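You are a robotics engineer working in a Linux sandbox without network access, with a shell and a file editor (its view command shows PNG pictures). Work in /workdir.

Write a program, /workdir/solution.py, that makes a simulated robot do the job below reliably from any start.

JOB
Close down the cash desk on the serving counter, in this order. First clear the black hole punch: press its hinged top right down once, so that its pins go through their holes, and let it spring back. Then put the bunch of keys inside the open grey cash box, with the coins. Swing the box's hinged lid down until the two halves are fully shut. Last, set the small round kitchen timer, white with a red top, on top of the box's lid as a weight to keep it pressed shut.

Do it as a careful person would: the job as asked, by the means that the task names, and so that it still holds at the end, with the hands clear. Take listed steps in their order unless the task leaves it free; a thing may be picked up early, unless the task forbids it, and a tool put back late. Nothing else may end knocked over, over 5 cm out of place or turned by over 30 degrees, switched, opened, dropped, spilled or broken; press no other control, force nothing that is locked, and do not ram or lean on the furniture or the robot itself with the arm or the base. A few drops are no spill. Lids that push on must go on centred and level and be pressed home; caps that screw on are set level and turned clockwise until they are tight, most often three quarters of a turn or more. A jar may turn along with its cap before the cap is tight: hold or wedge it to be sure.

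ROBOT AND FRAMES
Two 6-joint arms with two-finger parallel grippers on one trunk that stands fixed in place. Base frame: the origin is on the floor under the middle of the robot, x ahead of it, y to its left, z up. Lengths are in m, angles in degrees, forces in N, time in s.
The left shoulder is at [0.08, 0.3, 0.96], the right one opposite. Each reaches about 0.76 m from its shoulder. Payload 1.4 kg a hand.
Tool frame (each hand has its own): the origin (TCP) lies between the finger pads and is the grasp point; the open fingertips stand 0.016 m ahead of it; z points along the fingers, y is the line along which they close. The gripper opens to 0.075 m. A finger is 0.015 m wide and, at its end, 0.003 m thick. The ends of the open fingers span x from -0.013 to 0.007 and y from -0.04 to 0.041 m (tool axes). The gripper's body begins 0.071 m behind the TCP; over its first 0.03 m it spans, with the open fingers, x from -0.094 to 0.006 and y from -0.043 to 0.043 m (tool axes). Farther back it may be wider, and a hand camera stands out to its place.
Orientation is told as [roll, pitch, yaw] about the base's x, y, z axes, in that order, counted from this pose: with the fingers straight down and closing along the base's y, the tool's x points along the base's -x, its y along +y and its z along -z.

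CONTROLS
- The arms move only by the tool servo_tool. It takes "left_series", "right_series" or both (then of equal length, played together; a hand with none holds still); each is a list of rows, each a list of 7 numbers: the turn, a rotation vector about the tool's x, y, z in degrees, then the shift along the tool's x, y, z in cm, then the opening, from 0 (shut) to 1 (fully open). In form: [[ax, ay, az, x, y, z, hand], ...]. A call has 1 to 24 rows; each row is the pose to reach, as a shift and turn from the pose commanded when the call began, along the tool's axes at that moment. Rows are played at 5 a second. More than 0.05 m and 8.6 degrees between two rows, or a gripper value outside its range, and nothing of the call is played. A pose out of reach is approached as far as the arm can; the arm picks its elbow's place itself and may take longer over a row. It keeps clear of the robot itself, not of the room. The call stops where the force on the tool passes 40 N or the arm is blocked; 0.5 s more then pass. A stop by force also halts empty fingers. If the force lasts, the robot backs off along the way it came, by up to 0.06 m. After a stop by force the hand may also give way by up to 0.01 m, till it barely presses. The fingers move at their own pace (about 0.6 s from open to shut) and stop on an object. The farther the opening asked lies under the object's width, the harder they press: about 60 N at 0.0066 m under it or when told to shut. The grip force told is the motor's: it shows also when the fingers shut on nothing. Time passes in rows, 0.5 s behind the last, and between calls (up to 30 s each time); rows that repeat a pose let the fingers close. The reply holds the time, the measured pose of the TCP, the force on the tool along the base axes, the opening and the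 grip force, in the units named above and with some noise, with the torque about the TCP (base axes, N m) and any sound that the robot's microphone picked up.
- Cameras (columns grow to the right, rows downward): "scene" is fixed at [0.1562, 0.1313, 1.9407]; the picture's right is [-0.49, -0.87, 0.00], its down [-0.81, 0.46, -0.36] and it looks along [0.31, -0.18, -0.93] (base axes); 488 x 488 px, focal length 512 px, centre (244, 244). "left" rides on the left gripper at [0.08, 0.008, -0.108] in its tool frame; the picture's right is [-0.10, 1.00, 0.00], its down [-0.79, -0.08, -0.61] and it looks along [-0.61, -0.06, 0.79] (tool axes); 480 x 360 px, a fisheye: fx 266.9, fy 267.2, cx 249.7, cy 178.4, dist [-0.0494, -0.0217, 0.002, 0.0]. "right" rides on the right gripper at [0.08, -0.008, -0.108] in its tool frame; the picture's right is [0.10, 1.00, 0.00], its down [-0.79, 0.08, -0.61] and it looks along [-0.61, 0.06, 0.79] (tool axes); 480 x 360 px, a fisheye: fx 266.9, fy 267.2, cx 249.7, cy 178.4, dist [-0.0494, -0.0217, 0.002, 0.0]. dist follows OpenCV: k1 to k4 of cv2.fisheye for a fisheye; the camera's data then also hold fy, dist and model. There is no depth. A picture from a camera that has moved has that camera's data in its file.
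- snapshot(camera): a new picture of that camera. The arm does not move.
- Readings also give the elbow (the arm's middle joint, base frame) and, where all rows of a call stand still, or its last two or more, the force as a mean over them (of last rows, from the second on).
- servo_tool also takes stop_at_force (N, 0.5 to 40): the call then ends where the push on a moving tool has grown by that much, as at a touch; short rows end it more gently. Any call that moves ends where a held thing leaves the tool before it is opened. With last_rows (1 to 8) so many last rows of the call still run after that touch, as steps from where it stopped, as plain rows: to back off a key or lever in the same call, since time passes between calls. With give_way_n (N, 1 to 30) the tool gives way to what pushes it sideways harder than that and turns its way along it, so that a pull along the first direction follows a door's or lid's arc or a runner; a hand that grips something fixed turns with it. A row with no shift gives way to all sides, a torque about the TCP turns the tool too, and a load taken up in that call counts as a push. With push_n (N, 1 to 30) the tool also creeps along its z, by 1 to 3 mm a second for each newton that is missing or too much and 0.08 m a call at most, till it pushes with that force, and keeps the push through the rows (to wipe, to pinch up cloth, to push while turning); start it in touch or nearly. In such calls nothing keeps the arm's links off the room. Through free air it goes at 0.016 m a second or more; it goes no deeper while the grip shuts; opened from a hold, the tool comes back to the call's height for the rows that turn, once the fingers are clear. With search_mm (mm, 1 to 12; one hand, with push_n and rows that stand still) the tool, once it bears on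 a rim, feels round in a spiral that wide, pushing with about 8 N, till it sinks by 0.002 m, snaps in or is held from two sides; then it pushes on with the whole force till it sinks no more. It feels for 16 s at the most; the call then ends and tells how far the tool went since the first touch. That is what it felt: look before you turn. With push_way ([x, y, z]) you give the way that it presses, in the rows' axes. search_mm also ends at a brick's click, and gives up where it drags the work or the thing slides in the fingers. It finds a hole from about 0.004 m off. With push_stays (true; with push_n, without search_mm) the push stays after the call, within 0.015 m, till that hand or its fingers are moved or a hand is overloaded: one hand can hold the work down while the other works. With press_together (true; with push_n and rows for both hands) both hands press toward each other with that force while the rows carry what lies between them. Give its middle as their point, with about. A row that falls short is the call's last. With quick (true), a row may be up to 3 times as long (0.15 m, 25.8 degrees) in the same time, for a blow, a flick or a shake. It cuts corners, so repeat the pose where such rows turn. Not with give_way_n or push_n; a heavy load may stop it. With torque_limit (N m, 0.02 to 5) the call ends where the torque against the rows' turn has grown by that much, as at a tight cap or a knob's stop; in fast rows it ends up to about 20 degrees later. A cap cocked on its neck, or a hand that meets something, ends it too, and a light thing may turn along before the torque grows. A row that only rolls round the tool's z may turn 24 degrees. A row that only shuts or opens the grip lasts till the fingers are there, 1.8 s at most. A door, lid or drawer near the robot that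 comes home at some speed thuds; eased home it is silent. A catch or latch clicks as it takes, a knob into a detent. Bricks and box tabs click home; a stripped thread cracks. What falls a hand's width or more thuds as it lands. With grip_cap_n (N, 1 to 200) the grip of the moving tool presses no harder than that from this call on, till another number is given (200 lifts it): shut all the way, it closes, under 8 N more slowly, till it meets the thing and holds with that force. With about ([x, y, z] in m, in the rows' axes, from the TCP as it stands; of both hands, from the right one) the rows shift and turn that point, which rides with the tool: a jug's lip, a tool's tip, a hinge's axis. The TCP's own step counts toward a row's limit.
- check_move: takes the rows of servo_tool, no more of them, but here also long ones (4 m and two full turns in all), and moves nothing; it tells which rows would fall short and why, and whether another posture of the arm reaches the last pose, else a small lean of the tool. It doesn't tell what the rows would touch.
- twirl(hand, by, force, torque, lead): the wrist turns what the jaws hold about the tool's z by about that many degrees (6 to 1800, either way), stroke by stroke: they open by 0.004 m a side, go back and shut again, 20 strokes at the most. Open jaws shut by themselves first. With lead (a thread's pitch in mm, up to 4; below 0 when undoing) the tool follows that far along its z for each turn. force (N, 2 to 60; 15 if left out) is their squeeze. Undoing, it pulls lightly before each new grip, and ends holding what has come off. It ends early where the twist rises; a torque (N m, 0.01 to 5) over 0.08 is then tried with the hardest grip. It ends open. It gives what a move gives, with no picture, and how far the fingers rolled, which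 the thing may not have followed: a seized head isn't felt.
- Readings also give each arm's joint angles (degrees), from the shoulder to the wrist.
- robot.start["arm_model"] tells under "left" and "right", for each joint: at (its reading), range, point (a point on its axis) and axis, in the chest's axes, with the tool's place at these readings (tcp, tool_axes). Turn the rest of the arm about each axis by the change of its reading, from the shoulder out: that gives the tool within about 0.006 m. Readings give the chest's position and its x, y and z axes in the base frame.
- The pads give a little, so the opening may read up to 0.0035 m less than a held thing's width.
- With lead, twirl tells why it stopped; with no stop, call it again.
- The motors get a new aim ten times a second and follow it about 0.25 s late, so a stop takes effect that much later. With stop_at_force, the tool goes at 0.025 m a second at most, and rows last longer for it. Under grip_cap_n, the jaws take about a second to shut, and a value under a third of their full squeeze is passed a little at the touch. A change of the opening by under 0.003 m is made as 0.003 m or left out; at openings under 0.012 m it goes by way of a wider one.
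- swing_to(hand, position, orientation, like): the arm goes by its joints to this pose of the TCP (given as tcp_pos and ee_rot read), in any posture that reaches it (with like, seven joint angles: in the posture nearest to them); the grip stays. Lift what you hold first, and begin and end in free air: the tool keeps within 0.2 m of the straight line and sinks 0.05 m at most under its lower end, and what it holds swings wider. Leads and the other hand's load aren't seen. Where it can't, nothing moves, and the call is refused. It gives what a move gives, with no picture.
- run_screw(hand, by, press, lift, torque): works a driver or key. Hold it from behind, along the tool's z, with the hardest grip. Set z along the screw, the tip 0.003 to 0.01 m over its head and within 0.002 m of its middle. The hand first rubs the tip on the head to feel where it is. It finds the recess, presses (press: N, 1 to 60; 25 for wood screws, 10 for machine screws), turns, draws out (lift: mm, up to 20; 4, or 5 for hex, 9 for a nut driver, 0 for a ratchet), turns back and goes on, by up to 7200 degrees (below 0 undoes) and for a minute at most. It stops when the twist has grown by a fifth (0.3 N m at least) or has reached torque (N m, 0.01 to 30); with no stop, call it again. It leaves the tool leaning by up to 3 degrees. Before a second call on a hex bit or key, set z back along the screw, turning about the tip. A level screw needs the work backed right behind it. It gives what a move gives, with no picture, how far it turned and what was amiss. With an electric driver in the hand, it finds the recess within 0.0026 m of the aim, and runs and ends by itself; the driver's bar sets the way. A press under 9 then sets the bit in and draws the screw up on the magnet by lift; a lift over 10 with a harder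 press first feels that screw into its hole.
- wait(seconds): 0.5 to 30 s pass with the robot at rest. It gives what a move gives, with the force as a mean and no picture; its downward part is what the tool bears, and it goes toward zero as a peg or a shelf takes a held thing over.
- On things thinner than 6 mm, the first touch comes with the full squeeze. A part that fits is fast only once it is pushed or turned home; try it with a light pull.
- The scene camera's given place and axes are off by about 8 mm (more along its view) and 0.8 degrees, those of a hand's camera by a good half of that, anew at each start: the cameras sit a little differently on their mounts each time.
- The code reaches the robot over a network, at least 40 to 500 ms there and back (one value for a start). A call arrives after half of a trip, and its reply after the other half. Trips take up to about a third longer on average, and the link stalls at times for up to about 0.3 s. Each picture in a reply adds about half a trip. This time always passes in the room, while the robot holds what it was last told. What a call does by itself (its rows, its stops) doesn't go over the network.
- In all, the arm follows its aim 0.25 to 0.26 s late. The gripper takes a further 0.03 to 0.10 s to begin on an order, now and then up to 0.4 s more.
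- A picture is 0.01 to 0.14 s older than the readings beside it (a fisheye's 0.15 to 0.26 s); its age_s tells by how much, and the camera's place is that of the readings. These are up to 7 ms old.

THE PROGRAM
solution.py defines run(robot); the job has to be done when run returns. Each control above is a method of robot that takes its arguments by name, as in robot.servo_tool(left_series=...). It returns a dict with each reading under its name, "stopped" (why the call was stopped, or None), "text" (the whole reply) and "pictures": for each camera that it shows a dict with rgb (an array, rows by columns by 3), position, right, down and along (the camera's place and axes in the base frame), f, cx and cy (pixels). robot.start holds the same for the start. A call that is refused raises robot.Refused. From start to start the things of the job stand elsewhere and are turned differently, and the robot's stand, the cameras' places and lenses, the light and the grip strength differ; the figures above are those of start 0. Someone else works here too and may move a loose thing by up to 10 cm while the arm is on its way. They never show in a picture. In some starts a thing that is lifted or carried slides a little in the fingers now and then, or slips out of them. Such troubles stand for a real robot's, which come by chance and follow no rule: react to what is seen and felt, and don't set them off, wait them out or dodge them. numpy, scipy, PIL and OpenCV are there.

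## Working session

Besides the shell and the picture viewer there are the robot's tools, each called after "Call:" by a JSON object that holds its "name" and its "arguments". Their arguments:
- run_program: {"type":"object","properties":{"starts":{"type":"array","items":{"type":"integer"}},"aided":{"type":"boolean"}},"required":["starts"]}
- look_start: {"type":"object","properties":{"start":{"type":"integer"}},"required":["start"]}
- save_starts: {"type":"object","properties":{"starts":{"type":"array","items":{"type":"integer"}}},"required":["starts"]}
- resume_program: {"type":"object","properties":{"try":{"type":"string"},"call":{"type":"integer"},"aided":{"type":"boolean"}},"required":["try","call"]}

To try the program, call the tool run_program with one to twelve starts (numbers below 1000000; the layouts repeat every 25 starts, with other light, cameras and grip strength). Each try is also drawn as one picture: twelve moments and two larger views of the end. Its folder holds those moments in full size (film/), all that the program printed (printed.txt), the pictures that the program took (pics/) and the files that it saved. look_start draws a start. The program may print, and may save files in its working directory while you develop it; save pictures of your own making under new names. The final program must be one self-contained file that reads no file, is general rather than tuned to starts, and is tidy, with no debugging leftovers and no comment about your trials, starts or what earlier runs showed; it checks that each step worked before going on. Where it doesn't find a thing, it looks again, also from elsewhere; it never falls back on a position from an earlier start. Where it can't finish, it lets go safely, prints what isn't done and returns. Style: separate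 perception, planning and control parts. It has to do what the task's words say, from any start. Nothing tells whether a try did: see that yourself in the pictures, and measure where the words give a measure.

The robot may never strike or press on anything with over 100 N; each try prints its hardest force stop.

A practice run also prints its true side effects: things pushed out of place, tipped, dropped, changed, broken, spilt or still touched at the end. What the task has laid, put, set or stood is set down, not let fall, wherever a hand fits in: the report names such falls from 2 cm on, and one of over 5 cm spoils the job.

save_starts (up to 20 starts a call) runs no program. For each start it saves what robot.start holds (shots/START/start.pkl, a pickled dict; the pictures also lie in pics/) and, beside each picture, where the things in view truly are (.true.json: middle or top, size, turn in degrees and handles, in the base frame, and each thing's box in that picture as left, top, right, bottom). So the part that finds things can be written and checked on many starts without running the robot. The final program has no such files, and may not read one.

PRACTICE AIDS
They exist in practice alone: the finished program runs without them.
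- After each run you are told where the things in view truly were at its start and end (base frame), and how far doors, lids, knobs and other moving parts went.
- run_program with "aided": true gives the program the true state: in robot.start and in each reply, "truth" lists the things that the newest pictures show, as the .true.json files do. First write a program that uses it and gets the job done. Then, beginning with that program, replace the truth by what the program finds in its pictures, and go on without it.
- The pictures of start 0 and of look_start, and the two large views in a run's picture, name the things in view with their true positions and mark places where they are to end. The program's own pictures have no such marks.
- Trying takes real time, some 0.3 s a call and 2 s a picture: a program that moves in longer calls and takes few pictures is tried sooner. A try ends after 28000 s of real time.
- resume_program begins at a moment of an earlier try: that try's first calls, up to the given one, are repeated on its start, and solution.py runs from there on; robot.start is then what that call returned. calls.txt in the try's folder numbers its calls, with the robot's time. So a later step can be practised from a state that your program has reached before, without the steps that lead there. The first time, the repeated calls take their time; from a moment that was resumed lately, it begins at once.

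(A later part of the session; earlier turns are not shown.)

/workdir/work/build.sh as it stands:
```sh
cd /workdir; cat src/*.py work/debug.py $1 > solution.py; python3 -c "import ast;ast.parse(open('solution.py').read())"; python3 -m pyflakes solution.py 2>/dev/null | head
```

```bash
cd /workdir; cat src/g_arm.py work/debug.py work/t_lid.py work/dev.py work/ed.py
```

```text
# ======================================================================================
# Control
# ======================================================================================

class Trouble(Exception):
    """A step cannot go on as planned."""


class Arm:
    """Moves one arm and keeps its last readings."""

    def __init__(self, robot, hand):
        self.robot, self.hand = robot, hand
        self.model = ArmModel(hand)
        self.reply = robot.start
        self.aim, self.aim_known = self.reading, False
        self.opening = FULL_OPENING
        first_view = View(robot.start["pictures"][hand])
        self.told_mount = self.reading.inverse() @ first_view.pose
        self.mount = find_mount(first_view, self.reading, self.width)
        self.heard = ""

    @property
    def reading(self):
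        axes = Rotation.from_euler("xyz", self.reply[f"{self.hand}_ee_rot"], degrees=True).as_matrix()
        return Pose(np.array(self.reply[f"{self.hand}_tcp_pos"]), axes @ FINGERS_DOWN)

    @property
    def pose(self):
        return self.model.true(self.reading)

    @property
    def width(self):
        return self.reply[f"{self.hand}_width"]

    @property
    def force(self):
        return np.linalg.norm(self.reply[f"{self.hand}_contact_force"])

    @property
    def lag(self):
        """How far the tool has stayed from its command; the soft joints press in proportion."""
        return self.reading.p - self.aim.p

    @property
    def holding(self):
        return self.opening == 0.0 and self.width > 0.004

    def play(self, aims, opening=None, **options):
        """Command these poses, row by row; tells whether all rows ran."""
        if opening is not None:
            self.opening = opening
        for first in range(0, len(aims), 24):
            part = [ArmModel(self.hand).within_limits(aim) for aim in aims[first:first + 24]]
            steps = [self.aim.inverse() @ aim for aim in part]
            rows = [[*to_rotvec(s.R).tolist(), *(100 * s.p).tolist(), float(self.opening / FULL_OPENING)] for s in steps]
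            self.reply = self.robot.servo_tool(**{f"{self.hand}_series": rows}, **options)
            self.heard += "".join(line for line in self.reply["text"].splitlines() if line.startswith("heard"))
            if self.reply["stopped"] or "out of reach" in self.reply["text"]:
                self.aim, self.aim_known = self.reading, False
                return False
            self.aim = part[-1]
        return True

    def renew_aim(self):
        """At first and after a stop, the robot's own aim is known only roughly: tell it one outright."""
        aim = ArmModel(self.hand).within_limits(self.aim)
        angles = Rotation.from_matrix(aim.R @ FINGERS_DOWN).as_euler("xyz", degrees=True)
        with suppress(self.robot.Refused):
            self.reply = self.robot.swing_to(hand=self.hand, position=aim.p.tolist(), orientation=angles.tolist(),
                                             like=self.reply[f"{self.hand}_joint angles"])
            self.aim, self.aim_known = aim, True

    def go_on(self, aims, opening=None):
        if not self.play(aims, opening):
            raise Trouble(f"the {self.hand} arm was stopped: {self.reply['stopped'] or 'out of reach'}")

    def follow(self, poses, step=0.008, opening=None, rest=1, lift=0.0):
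        """Go through these true poses on straight lines; `lift` makes up for the arm's sag."""
        aims = [self.aim]
        for pose in poses:
            aims += between(aims[-1], self.model.read(pose).shifted(lift * UP), step, min(600 * step, 7.5))
        self.go_on(aims[1:] + aims[-1:] * rest, opening)

    def travel(self, goal, blocks, opening=None, load=None):
        """Go to `goal` through free air."""
        corners = plan_route(self.model, self.pose, goal, max(self.width, opening or 0.0), blocks, load)
        if corners is None:
            raise Trouble(f"the {self.hand} arm has no free way")
        lift = 0.004 if load is None else np.clip(-self.lag[2], 0.008, 0.025)
        for leg in zip(corners, corners[1:]):
            count = 1 + int(np.linalg.norm((leg[1] - leg[0]) * JOINT_LEVERS) / 0.02 + np.abs(leg[1] - leg[0]).max() / 20)
            self.follow(self.model.pose(joint_path(np.array(leg), count)), 0.028, opening, lift=lift)
        if not self.aim_known:
            self.renew_aim()

    def slide(self, goal, tolerance=0.005, opening=None):
        """Make a short, straight move to `goal`, guided by the readings; stop short rather than force it."""
        for _ in range(4 + int(apart(self.pose, goal)[0] / 0.02)):
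            miss, swing = goal.p - self.pose.p, to_rotvec(goal.R @ self.pose.R.T)
            distance = np.linalg.norm(miss)
            if distance < tolerance and np.linalg.norm(swing) < 1.5 and opening in (None, self.opening):
                return
            shift = miss * (min(0.9, 0.025 / distance) if distance > 0.008 else 0.7)
            self.go_on(between(self.aim, Pose(self.aim.p + shift, from_rotvec(0.8 * swing) @ self.aim.R), 0.007, 3.0), opening)
            if np.linalg.norm(self.lag[:2]) > 0.03 or not -0.06 < self.lag[2] < 0.035:
                raise Trouble(f"the {self.hand} hand met something on its way")

    def back_off(self, distance):
        """Draw the fingers back the way they point, as far as the arm can."""
        self.play(between(self.aim, self.aim.backed(distance).shifted(0.006 * UP), 0.008, 3.0))

    def sink(self, goal, depth, enough, step=0.005, slope=np.zeros(3)):
        """Go down in small steps over `goal`, at most to `depth` below it, till enough() holds.

        Gives how far below the goal the tool has been.
        """
        deepest = goal.p[2] - self.pose.p[2]
        for _ in range(40):
            log("    sink", f"below {1000 * deepest:.1f} lag {1000 * self.lag[2]:.1f} force {self.force:.1f}", 1000 * (goal.p + slope * max(deepest, 0) - self.pose.p)[:2])
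            aside = (goal.p + slope * max(deepest, 0) - self.pose.p) * [0.4, 0.4, 0]
            if enough() or deepest >= depth or not self.play(between(self.aim, self.aim.shifted(aside - step * UP), 0.004, 3.0)):
                break
            deepest = max(deepest, goal.p[2] - self.pose.p[2])
        return deepest

    def touch_down(self, goal, depth):
        """Come down onto a surface that is expected at `goal`; tells whether it was felt there."""
        self.slide(goal.shifted(0.011 * UP), 0.002)
        borne = max(self.lag[2] + 0.006, 0.009)
        return -0.009 < self.sink(goal, depth, lambda: self.lag[2] > borne) < depth

    def grip(self, force):
        """Shut the fingers gently, then squeeze."""
        self.play([self.aim] * 6, 0.0, grip_cap_n=7)
        self.play([self.aim] * 2, 0.0, grip_cap_n=force)

    def release(self, opening):
        self.play([self.aim] * 3, opening, grip_cap_n=200)

    def view(self):
        """A new picture of the hand's camera, with its own fingers masked, and the tool's pose."""
        view = View(self.robot.snapshot(camera=self.hand)["pictures"][self.hand])
        tool = self.model.true(view.pose @ self.told_mount.inverse())
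        view.pose = tool @ self.mount
        view.cover([solid.moved(tool) for solid in hand_solids(self.width)], 4)
        return view, tool


import pickle, copy
np.set_printoptions(precision=1, suppress=True, linewidth=200)
VIEWS, LINES, CLOCK, MOVES = [], [], [0], []
def log(*a):
    line = " ".join(f"{x:.4g}" if isinstance(x, float) else str(x) for x in a)
    LINES.append(f"[{CLOCK[0]}] " + line)
    if not line.startswith("  "): print(LINES[-1])
def watch(job):
    class Spy:
        def __init__(s, r): s.r = r; s.start = r.start; s.Refused = r.Refused
        def __getattr__(s, n):
            def f(**k):
                CLOCK[0] += 1; r = getattr(s.r, n)(**k)
                if r.get("stopped"): log("STOPPED", r["stopped"])
                for l in r.get("text", "").splitlines():
                    if l.startswith("heard") or "reach" in l or "short" in l: log(l)
                if n == "snapshot":
                    c = k["camera"]; a = job.arms.get(c)
                    VIEWS.append(dict(n=CLOCK[0], cam=c, pic=r["pictures"][c], truth=r.get("truth"), fix=(np.zeros(3), np.eye(3)) if job.scene_fix is None else (job.scene_fix.p, job.scene_fix.R),
                        desk={k: (v.p, v.R) if isinstance(v, Pose) else v for k, v in vars(job.desk).items()},
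                        arms={h: dict(read=(a.reading.p, a.reading.R), err=a.model.joint_error, base=a.model.base, width=a.width,
                                      mount=(a.mount.p, a.mount.R), told=(a.told_mount.p, a.told_mount.R)) for h, a in job.arms.items()}))
                return r
            return f
    def spy_play(arm):
        play = arm.play
        def f(aims, *a, **k):
            first = arm.aim; ok = play(aims, *a, **k)
            MOVES.append(dict(n=CLOCK[0], hand=arm.hand, first=(first.p, first.R), aims=[(q.p, q.R) for q in aims], read=(arm.reading.p, arm.reading.R),
                              force=arm.force, width=arm.width, ok=ok, joints=arm.reply[arm.hand + "_joint angles"]))
            return ok
        arm.play = f
    for a in job.arms.values(): spy_play(a)
    job.robot = Spy(job.robot)
    for a in job.arms.values(): a.robot = job.robot
def dump(job):
    pickle.dump(MOVES, open("moves.pkl", "wb")); pickle.dump(VIEWS, open("views.pkl", "wb")); open("log.txt", "w").write("\n".join(LINES) + "\n")
from t_plan import *
for s in map(int,sys.argv[1:]):
    d=desk_of(s); t=time.time()
    p=cheapest(plan_lid_swing(a,d) for a in A.values()); q=A[p.hand].joints(p.poses); T=d.box.inverse()@p.poses; n=len(q)
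    last={17:11.,16:16.,15:28.,12:50.}[n]; w=unit(T.p[-2]-T.p[-3])
    E=min(LID_EDGES,key=lambda e:np.linalg.norm((lid_pose(last)@e).p-T.p[-3])-0.05*((lid_pose(last)@e).R[:,1]@-w))
    _,play,slope=lid_forks(d.box@lid_pose(last)@E,p.poses.R[-3:-2],0,-0.014)
    print(f'{s:2d} yaw {d.box.yaw:4.0f} {p.hand[0]} {p.cost:.1f} last {last} edge {1000*E.p[:2]} slope {slope[0]:.0f} play {1000*play[0]:.0f} J {q[1]} {q[-3]} {time.time()-t:.0f}s',flush=True)
import sys,pickle,json,glob,time,os
import numpy as np, cv2
sys.path.insert(0,'/workdir/work')
def loadsrc(g,upto='z'):
    for f in sorted(glob.glob('/workdir/src/*.py')):
        if os.path.basename(f)[0]<=upto: exec(compile(open(f).read(),f,'exec'),g)
def start(s): return pickle.load(open(f'/workdir/shots/{s}/start.pkl','rb'))
def things(lst):
    o={'coins':[]}
    for t in lst:
        if t['name']=='coin': o['coins'].append(t['centre'])
        elif 'centre' in t: o[t['name']]=t
    return o
def true(s): return things(json.load(open(f'/workdir/shots/{s}/pics/000_scene.true.json'))['things'])
def log(n): return pickle.load(open(glob.glob(f'/workdir/runs/{n:03d}_*/log.pkl')[0],'rb'))
def dots(view,pts,k=2,im=None,col=(0,255,0),gamma=1.0):
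    if im is None: im=cv2.resize((255*(view.rgb/255.)**gamma).astype(np.uint8),None,fx=k,fy=k,interpolation=cv2.INTER_CUBIC)
    for u in view.project(np.asarray(pts,float).reshape(-1,3)):
        x,y=((u+0.5)*k-0.5).round().astype(int)
        im[max(y,0):max(y+2,0),max(x,0):max(x+2,0)]=col
    return im
def show(ims,cols,name='a'):
    h=max(i.shape[0] for i in ims); w=max(i.shape[1] for i in ims); o=[]
    for i in ims:
        c=np.zeros((h,w,3),np.uint8); c[:i.shape[0],:i.shape[1]]=i if i.ndim==3 else i[...,None]; o.append(c)
    while len(o)%cols: o.append(0*o[0])
    cv2.imwrite(f'/workdir/work/{name}.png',np.vstack([np.hstack(o[i:i+cols]) for i in range(0,len(o),cols)])[...,::-1])
def rundir(n,s=None): return glob.glob(f'/workdir/runs/{n:03d}_start{"*" if s is None else s}')[0]
def views(n,s=None): return pickle.load(open(rundir(n,s)+'/views.pkl','rb'))
def rebuild(g,V):
    """View (masked, posed as in the program), tool, desk"""
    Pose=g['Pose']; v=g['View'](V['pic']); d=g['Desk'](**{k:(Pose(*x) if isinstance(x,tuple) else x) for k,x in V['desk'].items()})
    ms={}
    for h,a in V['arms'].items():
        m=g['ArmModel'](h,a['err']); m.base=a['base']; ms[h]=m
    if V['cam']=='scene':
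        v.pose=Pose(*V['fix'])@v.pose
        for h,a in V['arms'].items():
            t=ms[h].true(Pose(*a['read'])); v.cover([s.moved(t) for s in g['hand_solids'](a['width'])],3); v.cover_balls(*ms[h].balls(t))
        return v,None,d
    a=V['arms'][V['cam']]; t=ms[V['cam']].true(v.pose@Pose(*a['told']).inverse()); v.pose=t@Pose(*a['mount'])
    v.cover([s.moved(t) for s in g['hand_solids'](a['width'])],4)
    return v,t,d
def log(*a): pass
def sub(f,a,b,n=1):
    s=open(f).read(); assert s.count(a)>=1,(f,a); open(f,'w').write(s.replace(a,b) if n==0 else s.replace(a,b,n))
def cut(f,a,b,new):
    s=open(f).read(); i=s.index(a); j=s.index(b,i) if b else len(s); open(f,'w').write(s[:i]+new+s[j:])
```

```bash
cd /workdir/work; export OMP_NUM_THREADS=1; (python3 t_lid.py 0 4 16 > o1.txt &) ; python3 t_lid.py 22 13 1 20 > o2.txt; sleep 5; cat o1.txt o2.txt; cat t_plan.py; cat ../runs/018_start120/log.txt | grep -n "lid" | head -40
```

```text
 0 yaw  -93 r 32.5 last 11.0 edge [ 95. -84.] slope 31 play 21 J [ -1.  44.  76. -43.  67. -12.] [ 20.  -7. 130.   1.  18.  72.] 2s
 4 yaw  -96 r 48.8 last 16.0 edge [125. -58.] slope 16 play 951 J [-11.  49.  50.   8.  64.   1.] [-17.  22. 100.  41.  69.  72.] 1s
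16 yaw  -94 r 38.5 last 11.0 edge [125. -58.] slope 17 play 14 J [-6. 53. 43. 12. 65.  1.] [ -5.   5. 127.  -2.  58.  95.] 1s
22 yaw  -86 l 19.5 last 11.0 edge [-125.  -58.] slope 31 play 21 J [-16.  57.  37.   5. -34.  10.] [ -29.   18.  106.    3.  -28. -110.] 1s
13 yaw  -86 l 14.5 last 11.0 edge [-125.  -58.] slope 30 play 22 J [-17.  47.  54.   1. -51.  -9.] [ -36.   11.  114.    1.  -27. -109.] 2s
 1 yaw -125 r 7.3 last 11.0 edge [ 95. -84.] slope 31 play 21 J [-10.  14.  82.  44.  46.  56.] [ 38. -23. 141.   8. -23.  44.] 2s
20 yaw -137 r 5.8 last 11.0 edge [ 95. -84.] slope 32 play 21 J [-6. 19. 63. 68. 13. 36.] [ 42.  12. 100.  64. -45.   6.] 1s
from dev import *; loadsrc(globals(),'f')
np.set_printoptions(precision=0,suppress=True,linewidth=200)
def desk_of(s):
    T=true(s)
    for h in ('left','right'):
        f=f'/workdir/shots/{s}/pics/000_{h}.true.json'
        T={**things(json.load(open(f))['things']),**T}
    for k in (s+25,s-25):
        if 0<=k<40: T={**true(k),**T}
    P=lambda n,y=0: standing(*T[n]['centre'][:2],.88,T[n]['yaw']+y) if n in T else None
    d=Desk(P('cash box'),LID_OPEN,P('hole punch',90),P('kitchen timer'),P('bunch of keys')); d.extend(); return d
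A={h:ArmModel(h) for h in SIDES}
def tilt(P): return np.degrees(np.arccos(-P.R[...,2,2]))
if __name__=='__main__':
  for s in map(int,sys.argv[2:]):
    d=desk_of(s); t=time.time(); o=f'{s:2d} yaw {d.box.yaw:4.0f}'
    if 'p' in sys.argv[1]:
        p=cheapest(plan_punch_press(a,d) for a in A.values()); o+=f' | punch {p.hand[0]} {p.cost:.1f} t{tilt(p.poses[2]):.0f}'
    if 'k' in sys.argv[1] and d.keys is not None:
        p=plan_key_grasp(A['right'],d); g=p.poses[2]; k=g.inverse()@d.keys
        q=plan_key_drop(A['right'],d,k)
        o+=f' | keys {p.cost:.1f} t{tilt(g):.0f} tw{(k.inverse().yaw+90)%180-90:.0f} ln{np.degrees(g.R[2,1]):.0f} drop {q.cost:.1f} t{tilt(q.poses[2]):.0f} {1000*d.box.inverse().at(q.poses[2].p)[:2]}'
    if 't' in sys.argv[1] and d.timer is not None:
        d.lid=0
        for p in [cheapest(plan_timer_grasp(a,d) for a in A.values())]:
            a=A.get(p.hand)
            if np.isfinite(p.cost):
                q=plan_timer_drop(a,d,p.poses[2].inverse()@d.timer)
                o+=f' | timer {a.hand[0]} {p.cost:.1f} t{tilt(p.poses[2]):.0f} h{1000*(p.poses[2].p[2]-.88):.0f} {1000*d.box.inverse().at(q.poses[1].p)[:2]}'
        d.lid=105
    if 'l' in sys.argv[1]:
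        p=cheapest(plan_lid_swing(a,d) for a in A.values()); q=A[p.hand].joints(p.poses)
        o+=f' | lid {p.hand[0]} {p.cost:.1f} n{len(q)} {q[1,3:]} {q[-3,3:]}'
        d.lid=0; p=cheapest(plan_lid_press(a,d) for a in A.values()); o+=f' press {p.hand[0]} {p.cost:.1f} t{tilt(p.poses[2]):.0f}'; d.lid=105
    print(o,f'{time.time()-t:.0f}s',flush=True)
3:[3]   lid 105
51:[77]   STEP swing_lid
54:[87]    lid 0 [ 2.  -3.5 -1.1] [ 5.2 -8.6 -2.9] 6.992 
55:[88]    lid 1 [ 1.  -0.3  3.4] [ 4.6 -7.   0.5] 5.254 
56:[89]    lid 2 [-0.   1.5  3.5] [ 3.4 -4.3  3.3] 4.336 
57:[90]    lid 3 [-0.7  1.3 -0.6] [ 1.7 -2.   1.7] 1.772 
58:[93]    lid 4 [-1.7  1.9 -1.6] [-2.2  2.2 -1.7] 1.449 
59:[95]    lid 5 [-1.8  2.6  4.7] [-4.6  6.7  6.2] 4.805 
60:[98]    lid 6 [ 1.  -2.  -4.9] [-2.5  3.4 -7.2] 3.489 
61:[99]    lid 7 [ 0.9 -3.5 -2. ] [-2.3  0.8 -9.2] 4.593 
62:[100]    lid 8 [ 1.5 -2.9  0.8] [-1.9 -0.6 -9.5] 2.135 
63:[102]    lid 9 [-1.3  1.7  0.1] [-4.4  3.3 -8.5] 3.116 
64:[104]    lid 10 [-0.9  0.4 -0.6] [-5.8  4.7 -8.2] 2.064 
65:[105]    lid 11 [ 1.3 -2.3 -1.4] [ -5.1   3.2 -11.3] 3.356 
66:[110]    lid 12 [ 1.7 -2.5 -0.8] [  2.6  -8.8 -13.9] 1.7 
67:[112]    lid 13 [0.1 1.1 0.6] [ 6.9 -6.3 -2.4] 8.031 
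70:[117]   lid 0
73:[117]   STEP latch_lid
74:[117]   STEP weight_lid
96:[159]   lid 0
```

```bash
cd /workdir; diff <(sed -n '/^def lid_forks/,/^class Trouble/p' work/keep_018.py) <(sed -n '/^def lid_forks/,$p' src/f_plans.py)
```

```text
1,2c1,3
< def lid_forks(edge, axes, pushing):
<     """Tool poses with the open fingers round this edge of the lid, and the play that they leave it.
---
> def lid_forks(edge, axes, pushing, upper_bite):
>     """Tool poses with the open fingers round this edge of the lid, the play that they leave it,
>     and the angle by which the lower finger slopes down to its tip.
9c10
<     inward = LID_BITE - np.minimum(lower[:, :4, 1].mean(1), upper[:, :4, 1].mean(1) + 0.03 * (pushing == 0))
---
>     inward = np.maximum(LID_BITE - lower[:, :4, 1].mean(1), upper_bite - upper[:, :4, 1].mean(1))
14c15,17
<     return Pose(edge.apply(np.c_[0 * rise, inward, rise]), axes), play
---
>     sides = unit(lower[:, :2] - lower[:, 4:6])
>     slope = np.where(sides[..., 1] > 0.3, np.degrees(np.arctan2(-sides[..., 2], sides[..., 1])), 0).min(1)
>     return Pose(edge.apply(np.c_[0 * rise, inward, rise]), axes), play, slope
18c21,25
<     """Fork one edge of the lid, lead it down to the angle `last` and slide out from under it."""
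---
>     """Fork one edge of the lid, lead it down to the angle `last` and slide out from under it.
> 
>     The lid stays up on its hinge's friction for about half the way. At the end it has to slip
>     off a steep finger: a flat one would drag the box along.
>     """
25c32,33
<         poses, play = lid_forks(frame, axes, np.clip((angle - 50) / 25, 0, 1) if layers else 0.5)
---
>         pushing = np.interp(angle, (50, 75), (0, 1)) if layers else 0.5
>         poses, play, slope = lid_forks(frame, axes, pushing, LID_BITE + np.interp(angle, (20, 35, 55, 75), (-0.03, 0.009, 0.009, 0)))
28,29c36,37
<         cost = path_costs(arm, paths, shortage(play, 0.03, 0.014, 0.012), FULL_OPENING, desk.blocks("lid", "handle"),
<                           [desk.lid_block(angle)], gap=0.008)
---
>         cost = shortage(play, 0.03, 0.014, 0.012) + shortage(slope, 34, 26, -90) * (angle == last and last < 40)
>         cost = path_costs(arm, paths, cost, FULL_OPENING, desk.blocks("lid", "handle"), [desk.lid_block(angle)], gap=0.008)
54,60d61
< 
< 
< # ======================================================================================
< # Control
< # ======================================================================================
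< 
< class Trouble(Exception):
```

```bash
cd /workdir; sh work/build.sh; wc -l solution.py
```

```text
1724 solution.py
```

Call:
{"name": "run_program", "arguments": {"starts": [125,129,141,147,138,145,143]}}

```text
start 125: the program ran to its end; ended at 307 s after 166 calls; force stops 0; side effects: none; picture: runs/022_start125/film.png
truly, at the start (base frame, m): hole punch lever middle [0.51, 0.26, 0.938], turned to -0.0 degrees (shut 0.0, open 16.0); bunch of keys middle [0.481, -0.286, 0.883], turned 82.0 degrees; cash box top [0.507, -0.05, 0.884], turned -93.0 degrees; cash box lid middle [0.637, -0.056, 1.014], turned to 105.0 degrees (shut 0.0, open 105.0); kitchen timer middle [0.489, 0.132, 0.897], turned -92.0 degrees; hole punch middle [0.52, 0.26, 0.899], turned -90.0 degrees; coin middle [0.484, -0.126, 0.885], turned -109.0 degrees; dial middle [0.489, 0.132, 0.928], turned to 0.0 degrees (shut 0.0, open 355.0); coin middle [0.483, -0.076, 0.885], turned -69.0 degrees; coin middle [0.534, -0.124, 0.885], turned 91.0 degrees; coin middle [0.533, -0.074, 0.885], turned 131.0 degrees; cash box middle [0.507, -0.05, 0.906], turned -93.0 degrees; coin middle [0.481, -0.026, 0.885], turned -29.0 degrees; coin middle [0.48, 0.024, 0.885], turned 11.0 degrees; card reader cancel key middle [0.64, -0.411, 0.905], slid to -0.0 (shut 0.0, open 0.002); coin middle [0.531, -0.024, 0.885], turned 171.0 degrees
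truly, at the end (base frame, m): hole punch lever middle [0.51, 0.26, 0.938], turned to -0.0 degrees (shut 0.0, open 16.0); cash box lid middle [0.505, -0.05, 0.956], turned to -0.0 degrees (shut 0.0, open 105.0); kitchen timer middle [0.466, -0.044, 0.98], turned -83.0 degrees; hole punch middle [0.52, 0.26, 0.899], turned -90.0 degrees; desk bell middle [0.57, 0.62, 0.911], turned 90.0 degrees; card reader enter key middle [0.635, -0.443, 0.905], slid to -0.0 (shut 0.0, open 0.002); card reader cancel key middle [0.64, -0.411, 0.905], slid to -0.0 (shut 0.0, open 0.002); dial middle [0.466, -0.044, 1.01], turned to 0.1 degrees (shut 0.0, open 355.0); card reader five key middle [0.669, -0.433, 0.911], slid to -0.0 (shut 0.0, open 0.002)
truly, parts that move: hole punch lever turns from 0 (shut) to 16 (open) degrees: -0 at the start, -0 to 16 on the way, -0 at the end; cash box lid turns from 0 (shut) to 105 (open) degrees: 105 at the start, -0 to 105 on the way, -0 at the end; dial turns from 0 (shut) to 355 (open) degrees: 0 at the start, 0 to 0.1 on the way, 0.1 at the end; card reader cancel key slides from 0 (shut) to 2 (open) mm: -0 at the start, -0 to -0 on the way, -0 at the end; card reader enter key slides from 0 (shut) to 2 (open) mm: -0 at the start, -0 to -0 on the way, -0 at the end; card reader five key slides from 0 (shut) to 2 (open) mm: -0 at the start, -0 to -0 on the way, -0 at the end; coffee machine switch turns from -7 (shut) to 7 (open) degrees: -7 at the start, -7 to -7 on the way, -7 at the end; pager one key slides from 0 (shut) to 4 (open) mm: -0 at the start, -0 to -0 on the way, -0 at the end
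[39] heard: thud
[119] heard: click
The cash desk is closed down.

start 129: the program ran to its end; ended at 321 s after 166 calls; force stops 0; side effects: none; picture: runs/022_start129/film.png
truly, at the start (base frame, m): hole punch lever middle [0.51, 0.21, 0.938], turned to -0.0 degrees (shut 0.0, open 16.0); bunch of keys middle [0.466, -0.415, 0.883], turned -90.0 degrees; cash box top [0.551, -0.155, 0.884], turned -96.0 degrees; cash box lid middle [0.68, -0.169, 1.014], turned to 105.0 degrees (shut 0.0, open 105.0); kitchen timer middle [0.509, 0.06, 0.897], turned -54.0 degrees; coin middle [0.523, -0.229, 0.885], turned -112.0 degrees; hole punch middle [0.52, 0.21, 0.899], turned -90.0 degrees; coin middle [0.525, -0.179, 0.885], turned -72.0 degrees; coin middle [0.573, -0.231, 0.885], turned 88.0 degrees; coin middle [0.527, -0.129, 0.885], turned -32.0 degrees; cash box middle [0.551, -0.155, 0.906], turned -96.0 degrees; coin middle [0.575, -0.181, 0.885], turned 128.0 degrees; coin middle [0.529, -0.079, 0.885], turned 8.0 degrees; dial middle [0.509, 0.06, 0.928], turned to 0.0 degrees (shut 0.0, open 355.0); coin middle [0.577, -0.131, 0.885], turned 168.0 degrees; coin middle [0.579, -0.081, 0.885], turned -152.0 degrees
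truly, at the end (base frame, m): hole punch lever middle [0.51, 0.21, 0.938], turned to -0.0 degrees (shut 0.0, open 16.0); bunch of keys middle [0.545, -0.15, 0.888], turned -25.0 degrees; cash box top [0.551, -0.155, 0.884], turned -96.0 degrees; cash box lid middle [0.549, -0.155, 0.956], turned to -0.0 degrees (shut 0.0, open 105.0); kitchen timer middle [0.511, -0.15, 0.98], turned -77.0 degrees; coin middle [0.523, -0.229, 0.885], turned -112.0 degrees; hole punch middle [0.52, 0.21, 0.899], turned -90.0 degrees; desk bell middle [0.57, 0.57, 0.911], turned 90.0 degrees; dial middle [0.511, -0.15, 1.01], turned to 0.0 degrees (shut 0.0, open 355.0); coin middle [0.525, -0.179, 0.885], turned -72.0 degrees; coin middle [0.573, -0.231, 0.885], turned 88.0 degrees; card reader enter key middle [0.635, -0.493, 0.905], slid to -0.0 (shut 0.0, open 0.002); card reader cancel key middle [0.64, -0.461, 0.905], slid to -0.0 (shut 0.0, open 0.002); cash box middle [0.551, -0.155, 0.906], turned -96.0 degrees; coin middle [0.527, -0.129, 0.885], turned -32.0 degrees; coin middle [0.575, -0.181, 0.885], turned 128.0 degrees
truly, parts that move: hole punch lever turns from 0 (shut) to 16 (open) degrees: -0 at the start, -0 to 16 on the way, -0 at the end; cash box lid turns from 0 (shut) to 105 (open) degrees: 105 at the start, -0 to 105 on the way, -0 at the end; dial turns from 0 (shut) to 355 (open) degrees: 0 at the start, 0 to 0 on the way, 0 at the end; card reader cancel key slides from 0 (shut) to 2 (open) mm: -0 at the start, -0 to -0 on the way, -0 at the end; card reader enter key slides from 0 (shut) to 2 (open) mm: -0 at the start, -0 to -0 on the way, -0 at the end; pager one key slides from 0 (shut) to 4 (open) mm: -0 at the start, -0 to -0 on the way, -0 at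 the end; pager four key slides from 0 (shut) to 4 (open) mm: -0 at the start, -0 to -0 on the way, -0 at the end; pager seven key slides from 0 (shut) to 4 (open) mm: -0 at the start, -0 to -0 on the way, -0 at the end
[43] heard: thud
[116] heard: click
The cash desk is closed down.

start 141: the program ran to its end; ended at 324 s after 173 calls; force stops 0; side effects: none; picture: runs/022_start141/film.png
truly, at the start (base frame, m): hole punch lever middle [0.51, 0.21, 0.938], turned to -0.0 degrees (shut 0.0, open 16.0); bunch of keys middle [0.459, -0.344, 0.883], turned 88.0 degrees; cash box top [0.55, -0.1, 0.884], turned -94.0 degrees; cash box lid middle [0.68, -0.109, 1.014], turned to 105.0 degrees (shut 0.0, open 105.0); kitchen timer middle [0.554, 0.093, 0.897], turned -119.0 degrees; hole punch middle [0.52, 0.21, 0.899], turned -90.0 degrees; coin middle [0.525, -0.175, 0.885], turned -110.0 degrees; coin middle [0.525, -0.125, 0.885], turned -70.0 degrees; coin middle [0.575, -0.175, 0.885], turned 90.0 degrees; coin middle [0.525, -0.075, 0.885], turned -30.0 degrees; cash box middle [0.55, -0.1, 0.906], turned -94.0 degrees; coin middle [0.575, -0.125, 0.885], turned 130.0 degrees; dial middle [0.554, 0.093, 0.928], turned to 0.0 degrees (shut 0.0, open 355.0); coin middle [0.575, -0.075, 0.885], turned 170.0 degrees; coin middle [0.525, -0.025, 0.885], turned 10.0 degrees; guest pager middle [0.67, 0.3, 0.89], turned -90.0 degrees
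truly, at the end (base frame, m): hole punch lever middle [0.51, 0.21, 0.938], turned to -0.0 degrees (shut 0.0, open 16.0); bunch of keys middle [0.544, -0.103, 0.888], turned 178.0 degrees; cash box top [0.552, -0.102, 0.884], turned -95.0 degrees; cash box lid middle [0.549, -0.102, 0.956], turned to -0.0 degrees (shut 0.0, open 105.0); kitchen timer middle [0.502, -0.103, 0.98], turned -138.0 degrees; hole punch middle [0.52, 0.21, 0.899], turned -90.0 degrees; desk bell middle [0.57, 0.57, 0.911], turned 90.0 degrees; dial middle [0.502, -0.103, 1.01], turned to 0.0 degrees (shut 0.0, open 355.0); card reader enter key middle [0.635, -0.493, 0.905], slid to -0.0 (shut 0.0, open 0.002); card reader cancel key middle [0.64, -0.461, 0.905], slid to -0.0 (shut 0.0, open 0.002)
truly, parts that move: hole punch lever turns from 0 (shut) to 16 (open) degrees: -0 at the start, -0 to 16 on the way, -0 at the end; cash box lid turns from 0 (shut) to 105 (open) degrees: 105 at the start, -0 to 105 on the way, -0 at the end; dial turns from 0 (shut) to 355 (open) degrees: 0 at the start, 0 to 0 on the way, 0 at the end; card reader cancel key slides from 0 (shut) to 2 (open) mm: -0 at the start, -0 to -0 on the way, -0 at the end; card reader enter key slides from 0 (shut) to 2 (open) mm: -0 at the start, -0 to -0 on the way, -0 at the end; pager one key slides from 0 (shut) to 4 (open) mm: -0 at the start, -0 to -0 on the way, -0 at the end; pager four key slides from 0 (shut) to 4 (open) mm: -0 at the start, -0 to -0 on the way, -0 at the end; pager three key slides from 0 (shut) to 4 (open) mm: -0 at the start, -0 to -0 on the way, -0 at the end
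[40] heard: thud
[123] heard: click
The cash desk is closed down.

start 147: the program ran to its end; ended at 381 s after 194 calls; force stops 0; side effects: none; picture: runs/022_start147/film.png
truly, at the start (base frame, m): hole punch lever middle [0.56, 0.26, 0.938], turned to -0.0 degrees (shut 0.0, open 16.0); bunch of keys middle [0.613, -0.316, 0.883], turned 16.0 degrees; cash box top [0.566, -0.097, 0.884], turned -86.0 degrees; cash box lid middle [0.696, -0.087, 1.014], turned to 105.0 degrees (shut 0.0, open 105.0); kitchen timer middle [0.485, 0.135, 0.897], turned -86.0 degrees; hole punch middle [0.57, 0.26, 0.899], turned -90.0 degrees; dial middle [0.485, 0.135, 0.928], turned to 0.0 degrees (shut 0.0, open 355.0); coin middle [0.552, -0.175, 0.885], turned -101.0 degrees; coin middle [0.545, -0.125, 0.885], turned -61.0 degrees; coin middle [0.602, -0.167, 0.885], turned 98.0 degrees; cash box middle [0.566, -0.097, 0.906], turned -86.0 degrees; coin middle [0.538, -0.076, 0.885], turned -21.0 degrees; coin middle [0.594, -0.118, 0.885], turned 138.0 degrees; coin middle [0.587, -0.069, 0.885], turned 179.0 degrees; coin middle [0.53, -0.027, 0.885], turned 19.0 degrees; card reader cancel key middle [0.69, -0.411, 0.905], slid to -0.0 (shut 0.0, open 0.002)
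truly, at the end (base frame, m): hole punch lever middle [0.561, 0.26, 0.938], turned to -0.0 degrees (shut 0.0, open 16.0); bunch of keys middle [0.561, -0.092, 0.889], turned -38.0 degrees; cash box top [0.566, -0.097, 0.884], turned -86.0 degrees; cash box lid middle [0.564, -0.097, 0.956], turned to -0.0 degrees (shut 0.0, open 105.0); kitchen timer middle [0.525, -0.095, 0.98], turned -132.0 degrees; hole punch middle [0.571, 0.26, 0.899], turned -90.0 degrees; coin middle [0.552, -0.175, 0.885], turned -102.0 degrees; dial middle [0.525, -0.095, 1.01], turned to 0.0 degrees (shut 0.0, open 355.0); coin middle [0.545, -0.125, 0.885], turned -62.0 degrees
truly, parts that move: hole punch lever turns from 0 (shut) to 16 (open) degrees: -0 at the start, -0 to 16 on the way, -0 at the end; cash box lid turns from 0 (shut) to 105 (open) degrees: 105 at the start, -0 to 105 on the way, -0 at the end; dial turns from 0 (shut) to 355 (open) degrees: 0 at the start, 0 to 0 on the way, 0 at the end; card reader cancel key slides from 0 (shut) to 2 (open) mm: -0 at the start, -0 to -0 on the way, -0 at the end; card reader enter key slides from 0 (shut) to 2 (open) mm: -0 at the start, -0 to -0 on the way, -0 at the end; coffee machine switch turns from -7 (shut) to 7 (open) degrees: -7 at the start, -7 to -7 on the way, -7 at the end; card reader five key slides from 0 (shut) to 2 (open) mm: -0 at the start, -0 to -0 on the way, -0 at the end; butter lid turns from 0 (shut) to 95 (open) degrees: -0 at the start, -0 to -0 on the way, -0 at the end
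[42] STOPPED stopped in row 5 (left hand): the arm was blocked (hand on something outside); the commanded pose is now the measured one
clear_punch: the punch's top has not gone right down
[150] heard: click
The cash desk is closed down.

start 138: the program ran to its end; ended at 344 s after 176 calls; force stops 0; side effects: none; picture: runs/022_start138/film.png
truly, at the start (base frame, m): hole punch lever middle [0.51, 0.21, 0.938], turned to -0.0 degrees (shut 0.0, open 16.0); bunch of keys middle [0.473, -0.435, 0.883], turned -48.0 degrees; cash box top [0.503, -0.127, 0.884], turned -86.0 degrees; cash box lid middle [0.633, -0.118, 1.014], turned to 105.0 degrees (shut 0.0, open 105.0); kitchen timer middle [0.479, 0.083, 0.897], turned 117.0 degrees; coin middle [0.489, -0.205, 0.885], turned -102.0 degrees; coin middle [0.482, -0.155, 0.885], turned -62.0 degrees; hole punch middle [0.52, 0.21, 0.899], turned -90.0 degrees; coin middle [0.538, -0.198, 0.885], turned 98.0 degrees; coin middle [0.475, -0.106, 0.885], turned -22.0 degrees; cash box middle [0.503, -0.127, 0.906], turned -86.0 degrees; coin middle [0.531, -0.148, 0.885], turned 138.0 degrees; dial middle [0.479, 0.083, 0.928], turned to 0.0 degrees (shut 0.0, open 355.0); coin middle [0.468, -0.056, 0.885], turned 18.0 degrees; coin middle [0.524, -0.099, 0.885], turned 178.0 degrees; coin middle [0.517, -0.049, 0.885], turned -142.0 degrees
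truly, at the end (base frame, m): hole punch lever middle [0.51, 0.21, 0.938], turned to -0.0 degrees (shut 0.0, open 16.0); bunch of keys middle [0.495, -0.124, 0.888], turned -26.0 degrees; cash box top [0.503, -0.127, 0.884], turned -86.0 degrees; cash box lid middle [0.501, -0.127, 0.956], turned to -0.0 degrees (shut 0.0, open 105.0); kitchen timer middle [0.459, -0.132, 0.98], turned 93.0 degrees; coin middle [0.489, -0.205, 0.885], turned -102.0 degrees; dial middle [0.459, -0.132, 1.01], turned to 0.0 degrees (shut 0.0, open 355.0); hole punch middle [0.52, 0.21, 0.899], turned -90.0 degrees; desk bell middle [0.57, 0.57, 0.911], turned 90.0 degrees; coin middle [0.482, -0.155, 0.885], turned -62.0 degrees; cash box middle [0.503, -0.127, 0.906], turned -86.0 degrees; coin middle [0.475, -0.106, 0.885], turned -22.0 degrees; card reader enter key middle [0.635, -0.493, 0.905], slid to -0.0 (shut 0.0, open 0.002); card reader cancel key middle [0.64, -0.461, 0.905], slid to -0.0 (shut 0.0, open 0.002); coin middle [0.531, -0.148, 0.885], turned 138.0 degrees
truly, parts that move: hole punch lever turns from 0 (shut) to 16 (open) degrees: -0 at the start, -0 to 16 on the way, -0 at the end; cash box lid turns from 0 (shut) to 105 (open) degrees: 105 at the start, -0 to 105 on the way, -0 at the end; dial turns from 0 (shut) to 355 (open) degrees: 0 at the start, 0 to 0 on the way, 0 at the end; card reader cancel key slides from 0 (shut) to 2 (open) mm: -0 at the start, -0 to -0 on the way, -0 at the end; card reader enter key slides from 0 (shut) to 2 (open) mm: -0 at the start, -0 to -0 on the way, -0 at the end; coffee machine switch turns from -7 (shut) to 7 (open) degrees: -7 at the start, -7 to -7 on the way, -7 at the end; butter lid turns from 0 (shut) to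 95 (open) degrees: -0 at the start, -0 to -0 on the way, -0 at the end; pager one key slides from 0 (shut) to 4 (open) mm: -0 at the start, -0 to -0 on the way, -0 at the end
[37] heard: thud
stow_keys: the fingers have not got the right hold
[127] heard: click
The cash desk is closed down.

start 145: the program ran to its end; ended at 361 s after 164 calls; force stops 0; side effects: none; picture: runs/022_start145/film.png
truly, at the start (base frame, m): hole punch lever middle [0.46, 0.16, 0.938], turned to -0.0 degrees (shut 0.0, open 16.0); bunch of keys middle [0.477, -0.47, 0.883], turned -156.0 degrees; cash box top [0.465, -0.163, 0.884], turned -137.0 degrees; cash box lid middle [0.554, -0.258, 1.014], turned to 105.0 degrees (shut 0.0, open 105.0); kitchen timer middle [0.483, 0.04, 0.897], turned 12.0 degrees; coin middle [0.432, -0.235, 0.885], turned 47.0 degrees; coin middle [0.395, -0.201, 0.885], turned -153.0 degrees; hole punch middle [0.47, 0.16, 0.899], turned -90.0 degrees; coin middle [0.466, -0.198, 0.885], turned 87.0 degrees; coin middle [0.43, -0.164, 0.885], turned -113.0 degrees; cash box middle [0.465, -0.163, 0.906], turned -137.0 degrees; coin middle [0.5, -0.162, 0.885], turned 127.0 degrees; coin middle [0.464, -0.128, 0.885], turned -73.0 degrees; desk bell middle [0.52, 0.52, 0.911], turned 90.0 degrees; dial middle [0.483, 0.04, 0.928], turned to 0.0 degrees (shut 0.0, open 355.0); guest pager middle [0.62, 0.25, 0.89], turned -90.0 degrees
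truly, at the end (base frame, m): hole punch lever middle [0.46, 0.16, 0.938], turned to -0.0 degrees (shut 0.0, open 16.0); bunch of keys middle [0.446, -0.461, 0.883], turned -147.0 degrees; cash box top [0.465, -0.163, 0.884], turned -137.0 degrees; cash box lid middle [0.554, -0.258, 1.014], turned to 105.0 degrees (shut 0.0, open 105.0); kitchen timer middle [0.483, 0.04, 0.897], turned 12.0 degrees; coin middle [0.432, -0.235, 0.885], turned 47.0 degrees; coin middle [0.395, -0.201, 0.885], turned -153.0 degrees; desk bell middle [0.52, 0.52, 0.911], turned 90.0 degrees; coin middle [0.466, -0.198, 0.885], turned 87.0 degrees; coin middle [0.43, -0.164, 0.885], turned -113.0 degrees; cash box middle [0.465, -0.163, 0.906], turned -137.0 degrees; hole punch middle [0.47, 0.16, 0.899], turned -90.0 degrees; card reader cancel key middle [0.59, -0.511, 0.905], slid to -0.0 (shut 0.0, open 0.002); card reader enter key middle [0.585, -0.543, 0.905], slid to -0.0 (shut 0.0, open 0.002); coin middle [0.5, -0.162, 0.885], turned 127.0 degrees; coin middle [0.464, -0.128, 0.885], turned -73.0 degrees
truly, parts that move: hole punch lever turns from 0 (shut) to 16 (open) degrees: -0 at the start, -0 to 16 on the way, -0 at the end; cash box lid turns from 0 (shut) to 105 (open) degrees: 105 at the start, 105 to 105 on the way, 105 at the end; dial turns from 0 (shut) to 355 (open) degrees: 0 at the start, 0 to 0 on the way, 0 at the end; card reader cancel key slides from 0 (shut) to 2 (open) mm: -0 at the start, -0 to -0 on the way, -0 at the end; card reader enter key slides from 0 (shut) to 2 (open) mm: -0 at the start, -0 to -0 on the way, -0 at the end; pager one key slides from 0 (shut) to 4 (open) mm: -0 at the start, -0 to -0 on the way, -0 at the end; pager four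 key slides from 0 (shut) to 4 (open) mm: -0 at the start, -0 to -0 on the way, -0 at the end; pager three key slides from 0 (shut) to 4 (open) mm: -0 at the start, -0 to -0 on the way, -0 at the end
[42] heard: thud
[66] STOPPED stopped in row 2 (right hand): the held thing left the tool; the commanded pose is now the measured one
stow_keys: the right arm was stopped: stopped in row 2 (right hand): the held thing left the tool; the commanded pose is now the measured one
stow_keys: the keys have moved
stow_keys: the fingers have not got the right hold
stow_keys: the fingers have not got the right hold
stow_keys: the fingers have not got the right hold
stow_keys: the fingers have not got the right hold
Not done: putting the keys in the box; swinging the lid down; pressing the lid home; setting the timer on the lid.

start 143: the program ran to its end; ended at 323 s after 161 calls; force stops 0; side effects: none; picture: runs/022_start143/film.png
truly, at the start (base frame, m): hole punch lever middle [0.51, 0.21, 0.938], turned to -0.0 degrees (shut 0.0, open 16.0); bunch of keys middle [0.502, -0.339, 0.883], turned 26.0 degrees; cash box top [0.531, -0.128, 0.884], turned 10.0 degrees; cash box lid middle [0.508, 0.0, 1.014], turned to 105.0 degrees (shut 0.0, open 105.0); kitchen timer middle [0.569, 0.08, 0.897], turned 168.0 degrees; coin middle [0.464, -0.17, 0.885], turned 114.0 degrees; coin middle [0.452, -0.122, 0.885], turned -46.0 degrees; hole punch middle [0.52, 0.21, 0.899], turned -90.0 degrees; coin middle [0.513, -0.158, 0.885], turned 74.0 degrees; coin middle [0.501, -0.11, 0.885], turned -86.0 degrees; cash box middle [0.531, -0.128, 0.906], turned 10.0 degrees; coin middle [0.561, -0.146, 0.885], turned 34.0 degrees; coin middle [0.549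, -0.098, 0.885], turned -126.0 degrees; coin middle [0.61, -0.134, 0.885], turned -6.0 degrees; dial middle [0.569, 0.08, 0.928], turned to 0.0 degrees (shut 0.0, open 355.0); coin middle [0.598, -0.086, 0.885], turned -166.0 degrees
truly, at the end (base frame, m): hole punch lever middle [0.51, 0.21, 0.938], turned to -0.0 degrees (shut 0.0, open 16.0); cash box lid middle [0.531, -0.13, 0.956], turned to -0.0 degrees (shut 0.0, open 105.0); kitchen timer middle [0.546, -0.173, 0.98], turned -148.0 degrees; hole punch middle [0.52, 0.21, 0.899], turned -90.0 degrees; desk bell middle [0.57, 0.57, 0.911], turned 90.0 degrees; dial middle [0.546, -0.173, 1.01], turned to 0.0 degrees (shut 0.0, open 355.0); card reader enter key middle [0.635, -0.493, 0.905], slid to -0.0 (shut 0.0, open 0.002); card reader cancel key middle [0.64, -0.461, 0.905], slid to -0.0 (shut 0.0, open 0.002); cash box middle [0.531, -0.128, 0.906], turned 10.0 degrees
truly, parts that move: hole punch lever turns from 0 (shut) to 16 (open) degrees: -0 at the start, -0 to 16 on the way, -0 at the end; cash box lid turns from 0 (shut) to 105 (open) degrees: 105 at the start, -0 to 105 on the way, -0 at the end; dial turns from 0 (shut) to 355 (open) degrees: 0 at the start, 0 to 0 on the way, 0 at the end; card reader cancel key slides from 0 (shut) to 2 (open) mm: -0 at the start, -0 to -0 on the way, -0 at the end; card reader enter key slides from 0 (shut) to 2 (open) mm: -0 at the start, -0 to -0 on the way, -0 at the end; coffee machine switch turns from -7 (shut) to 7 (open) degrees: -7 at the start, -7 to -7 on the way, -7 at the end; butter lid turns from 0 (shut) to 95 (open) degrees: -0 at the start, -0 to -0 on the way, -0 at the end; pager one key slides from 0 (shut) to 4 (open) mm: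 -0 at the start, -0 to -0 on the way, -0 at the end
[44] heard: thud
[113] heard: click
The cash desk is closed down.
```

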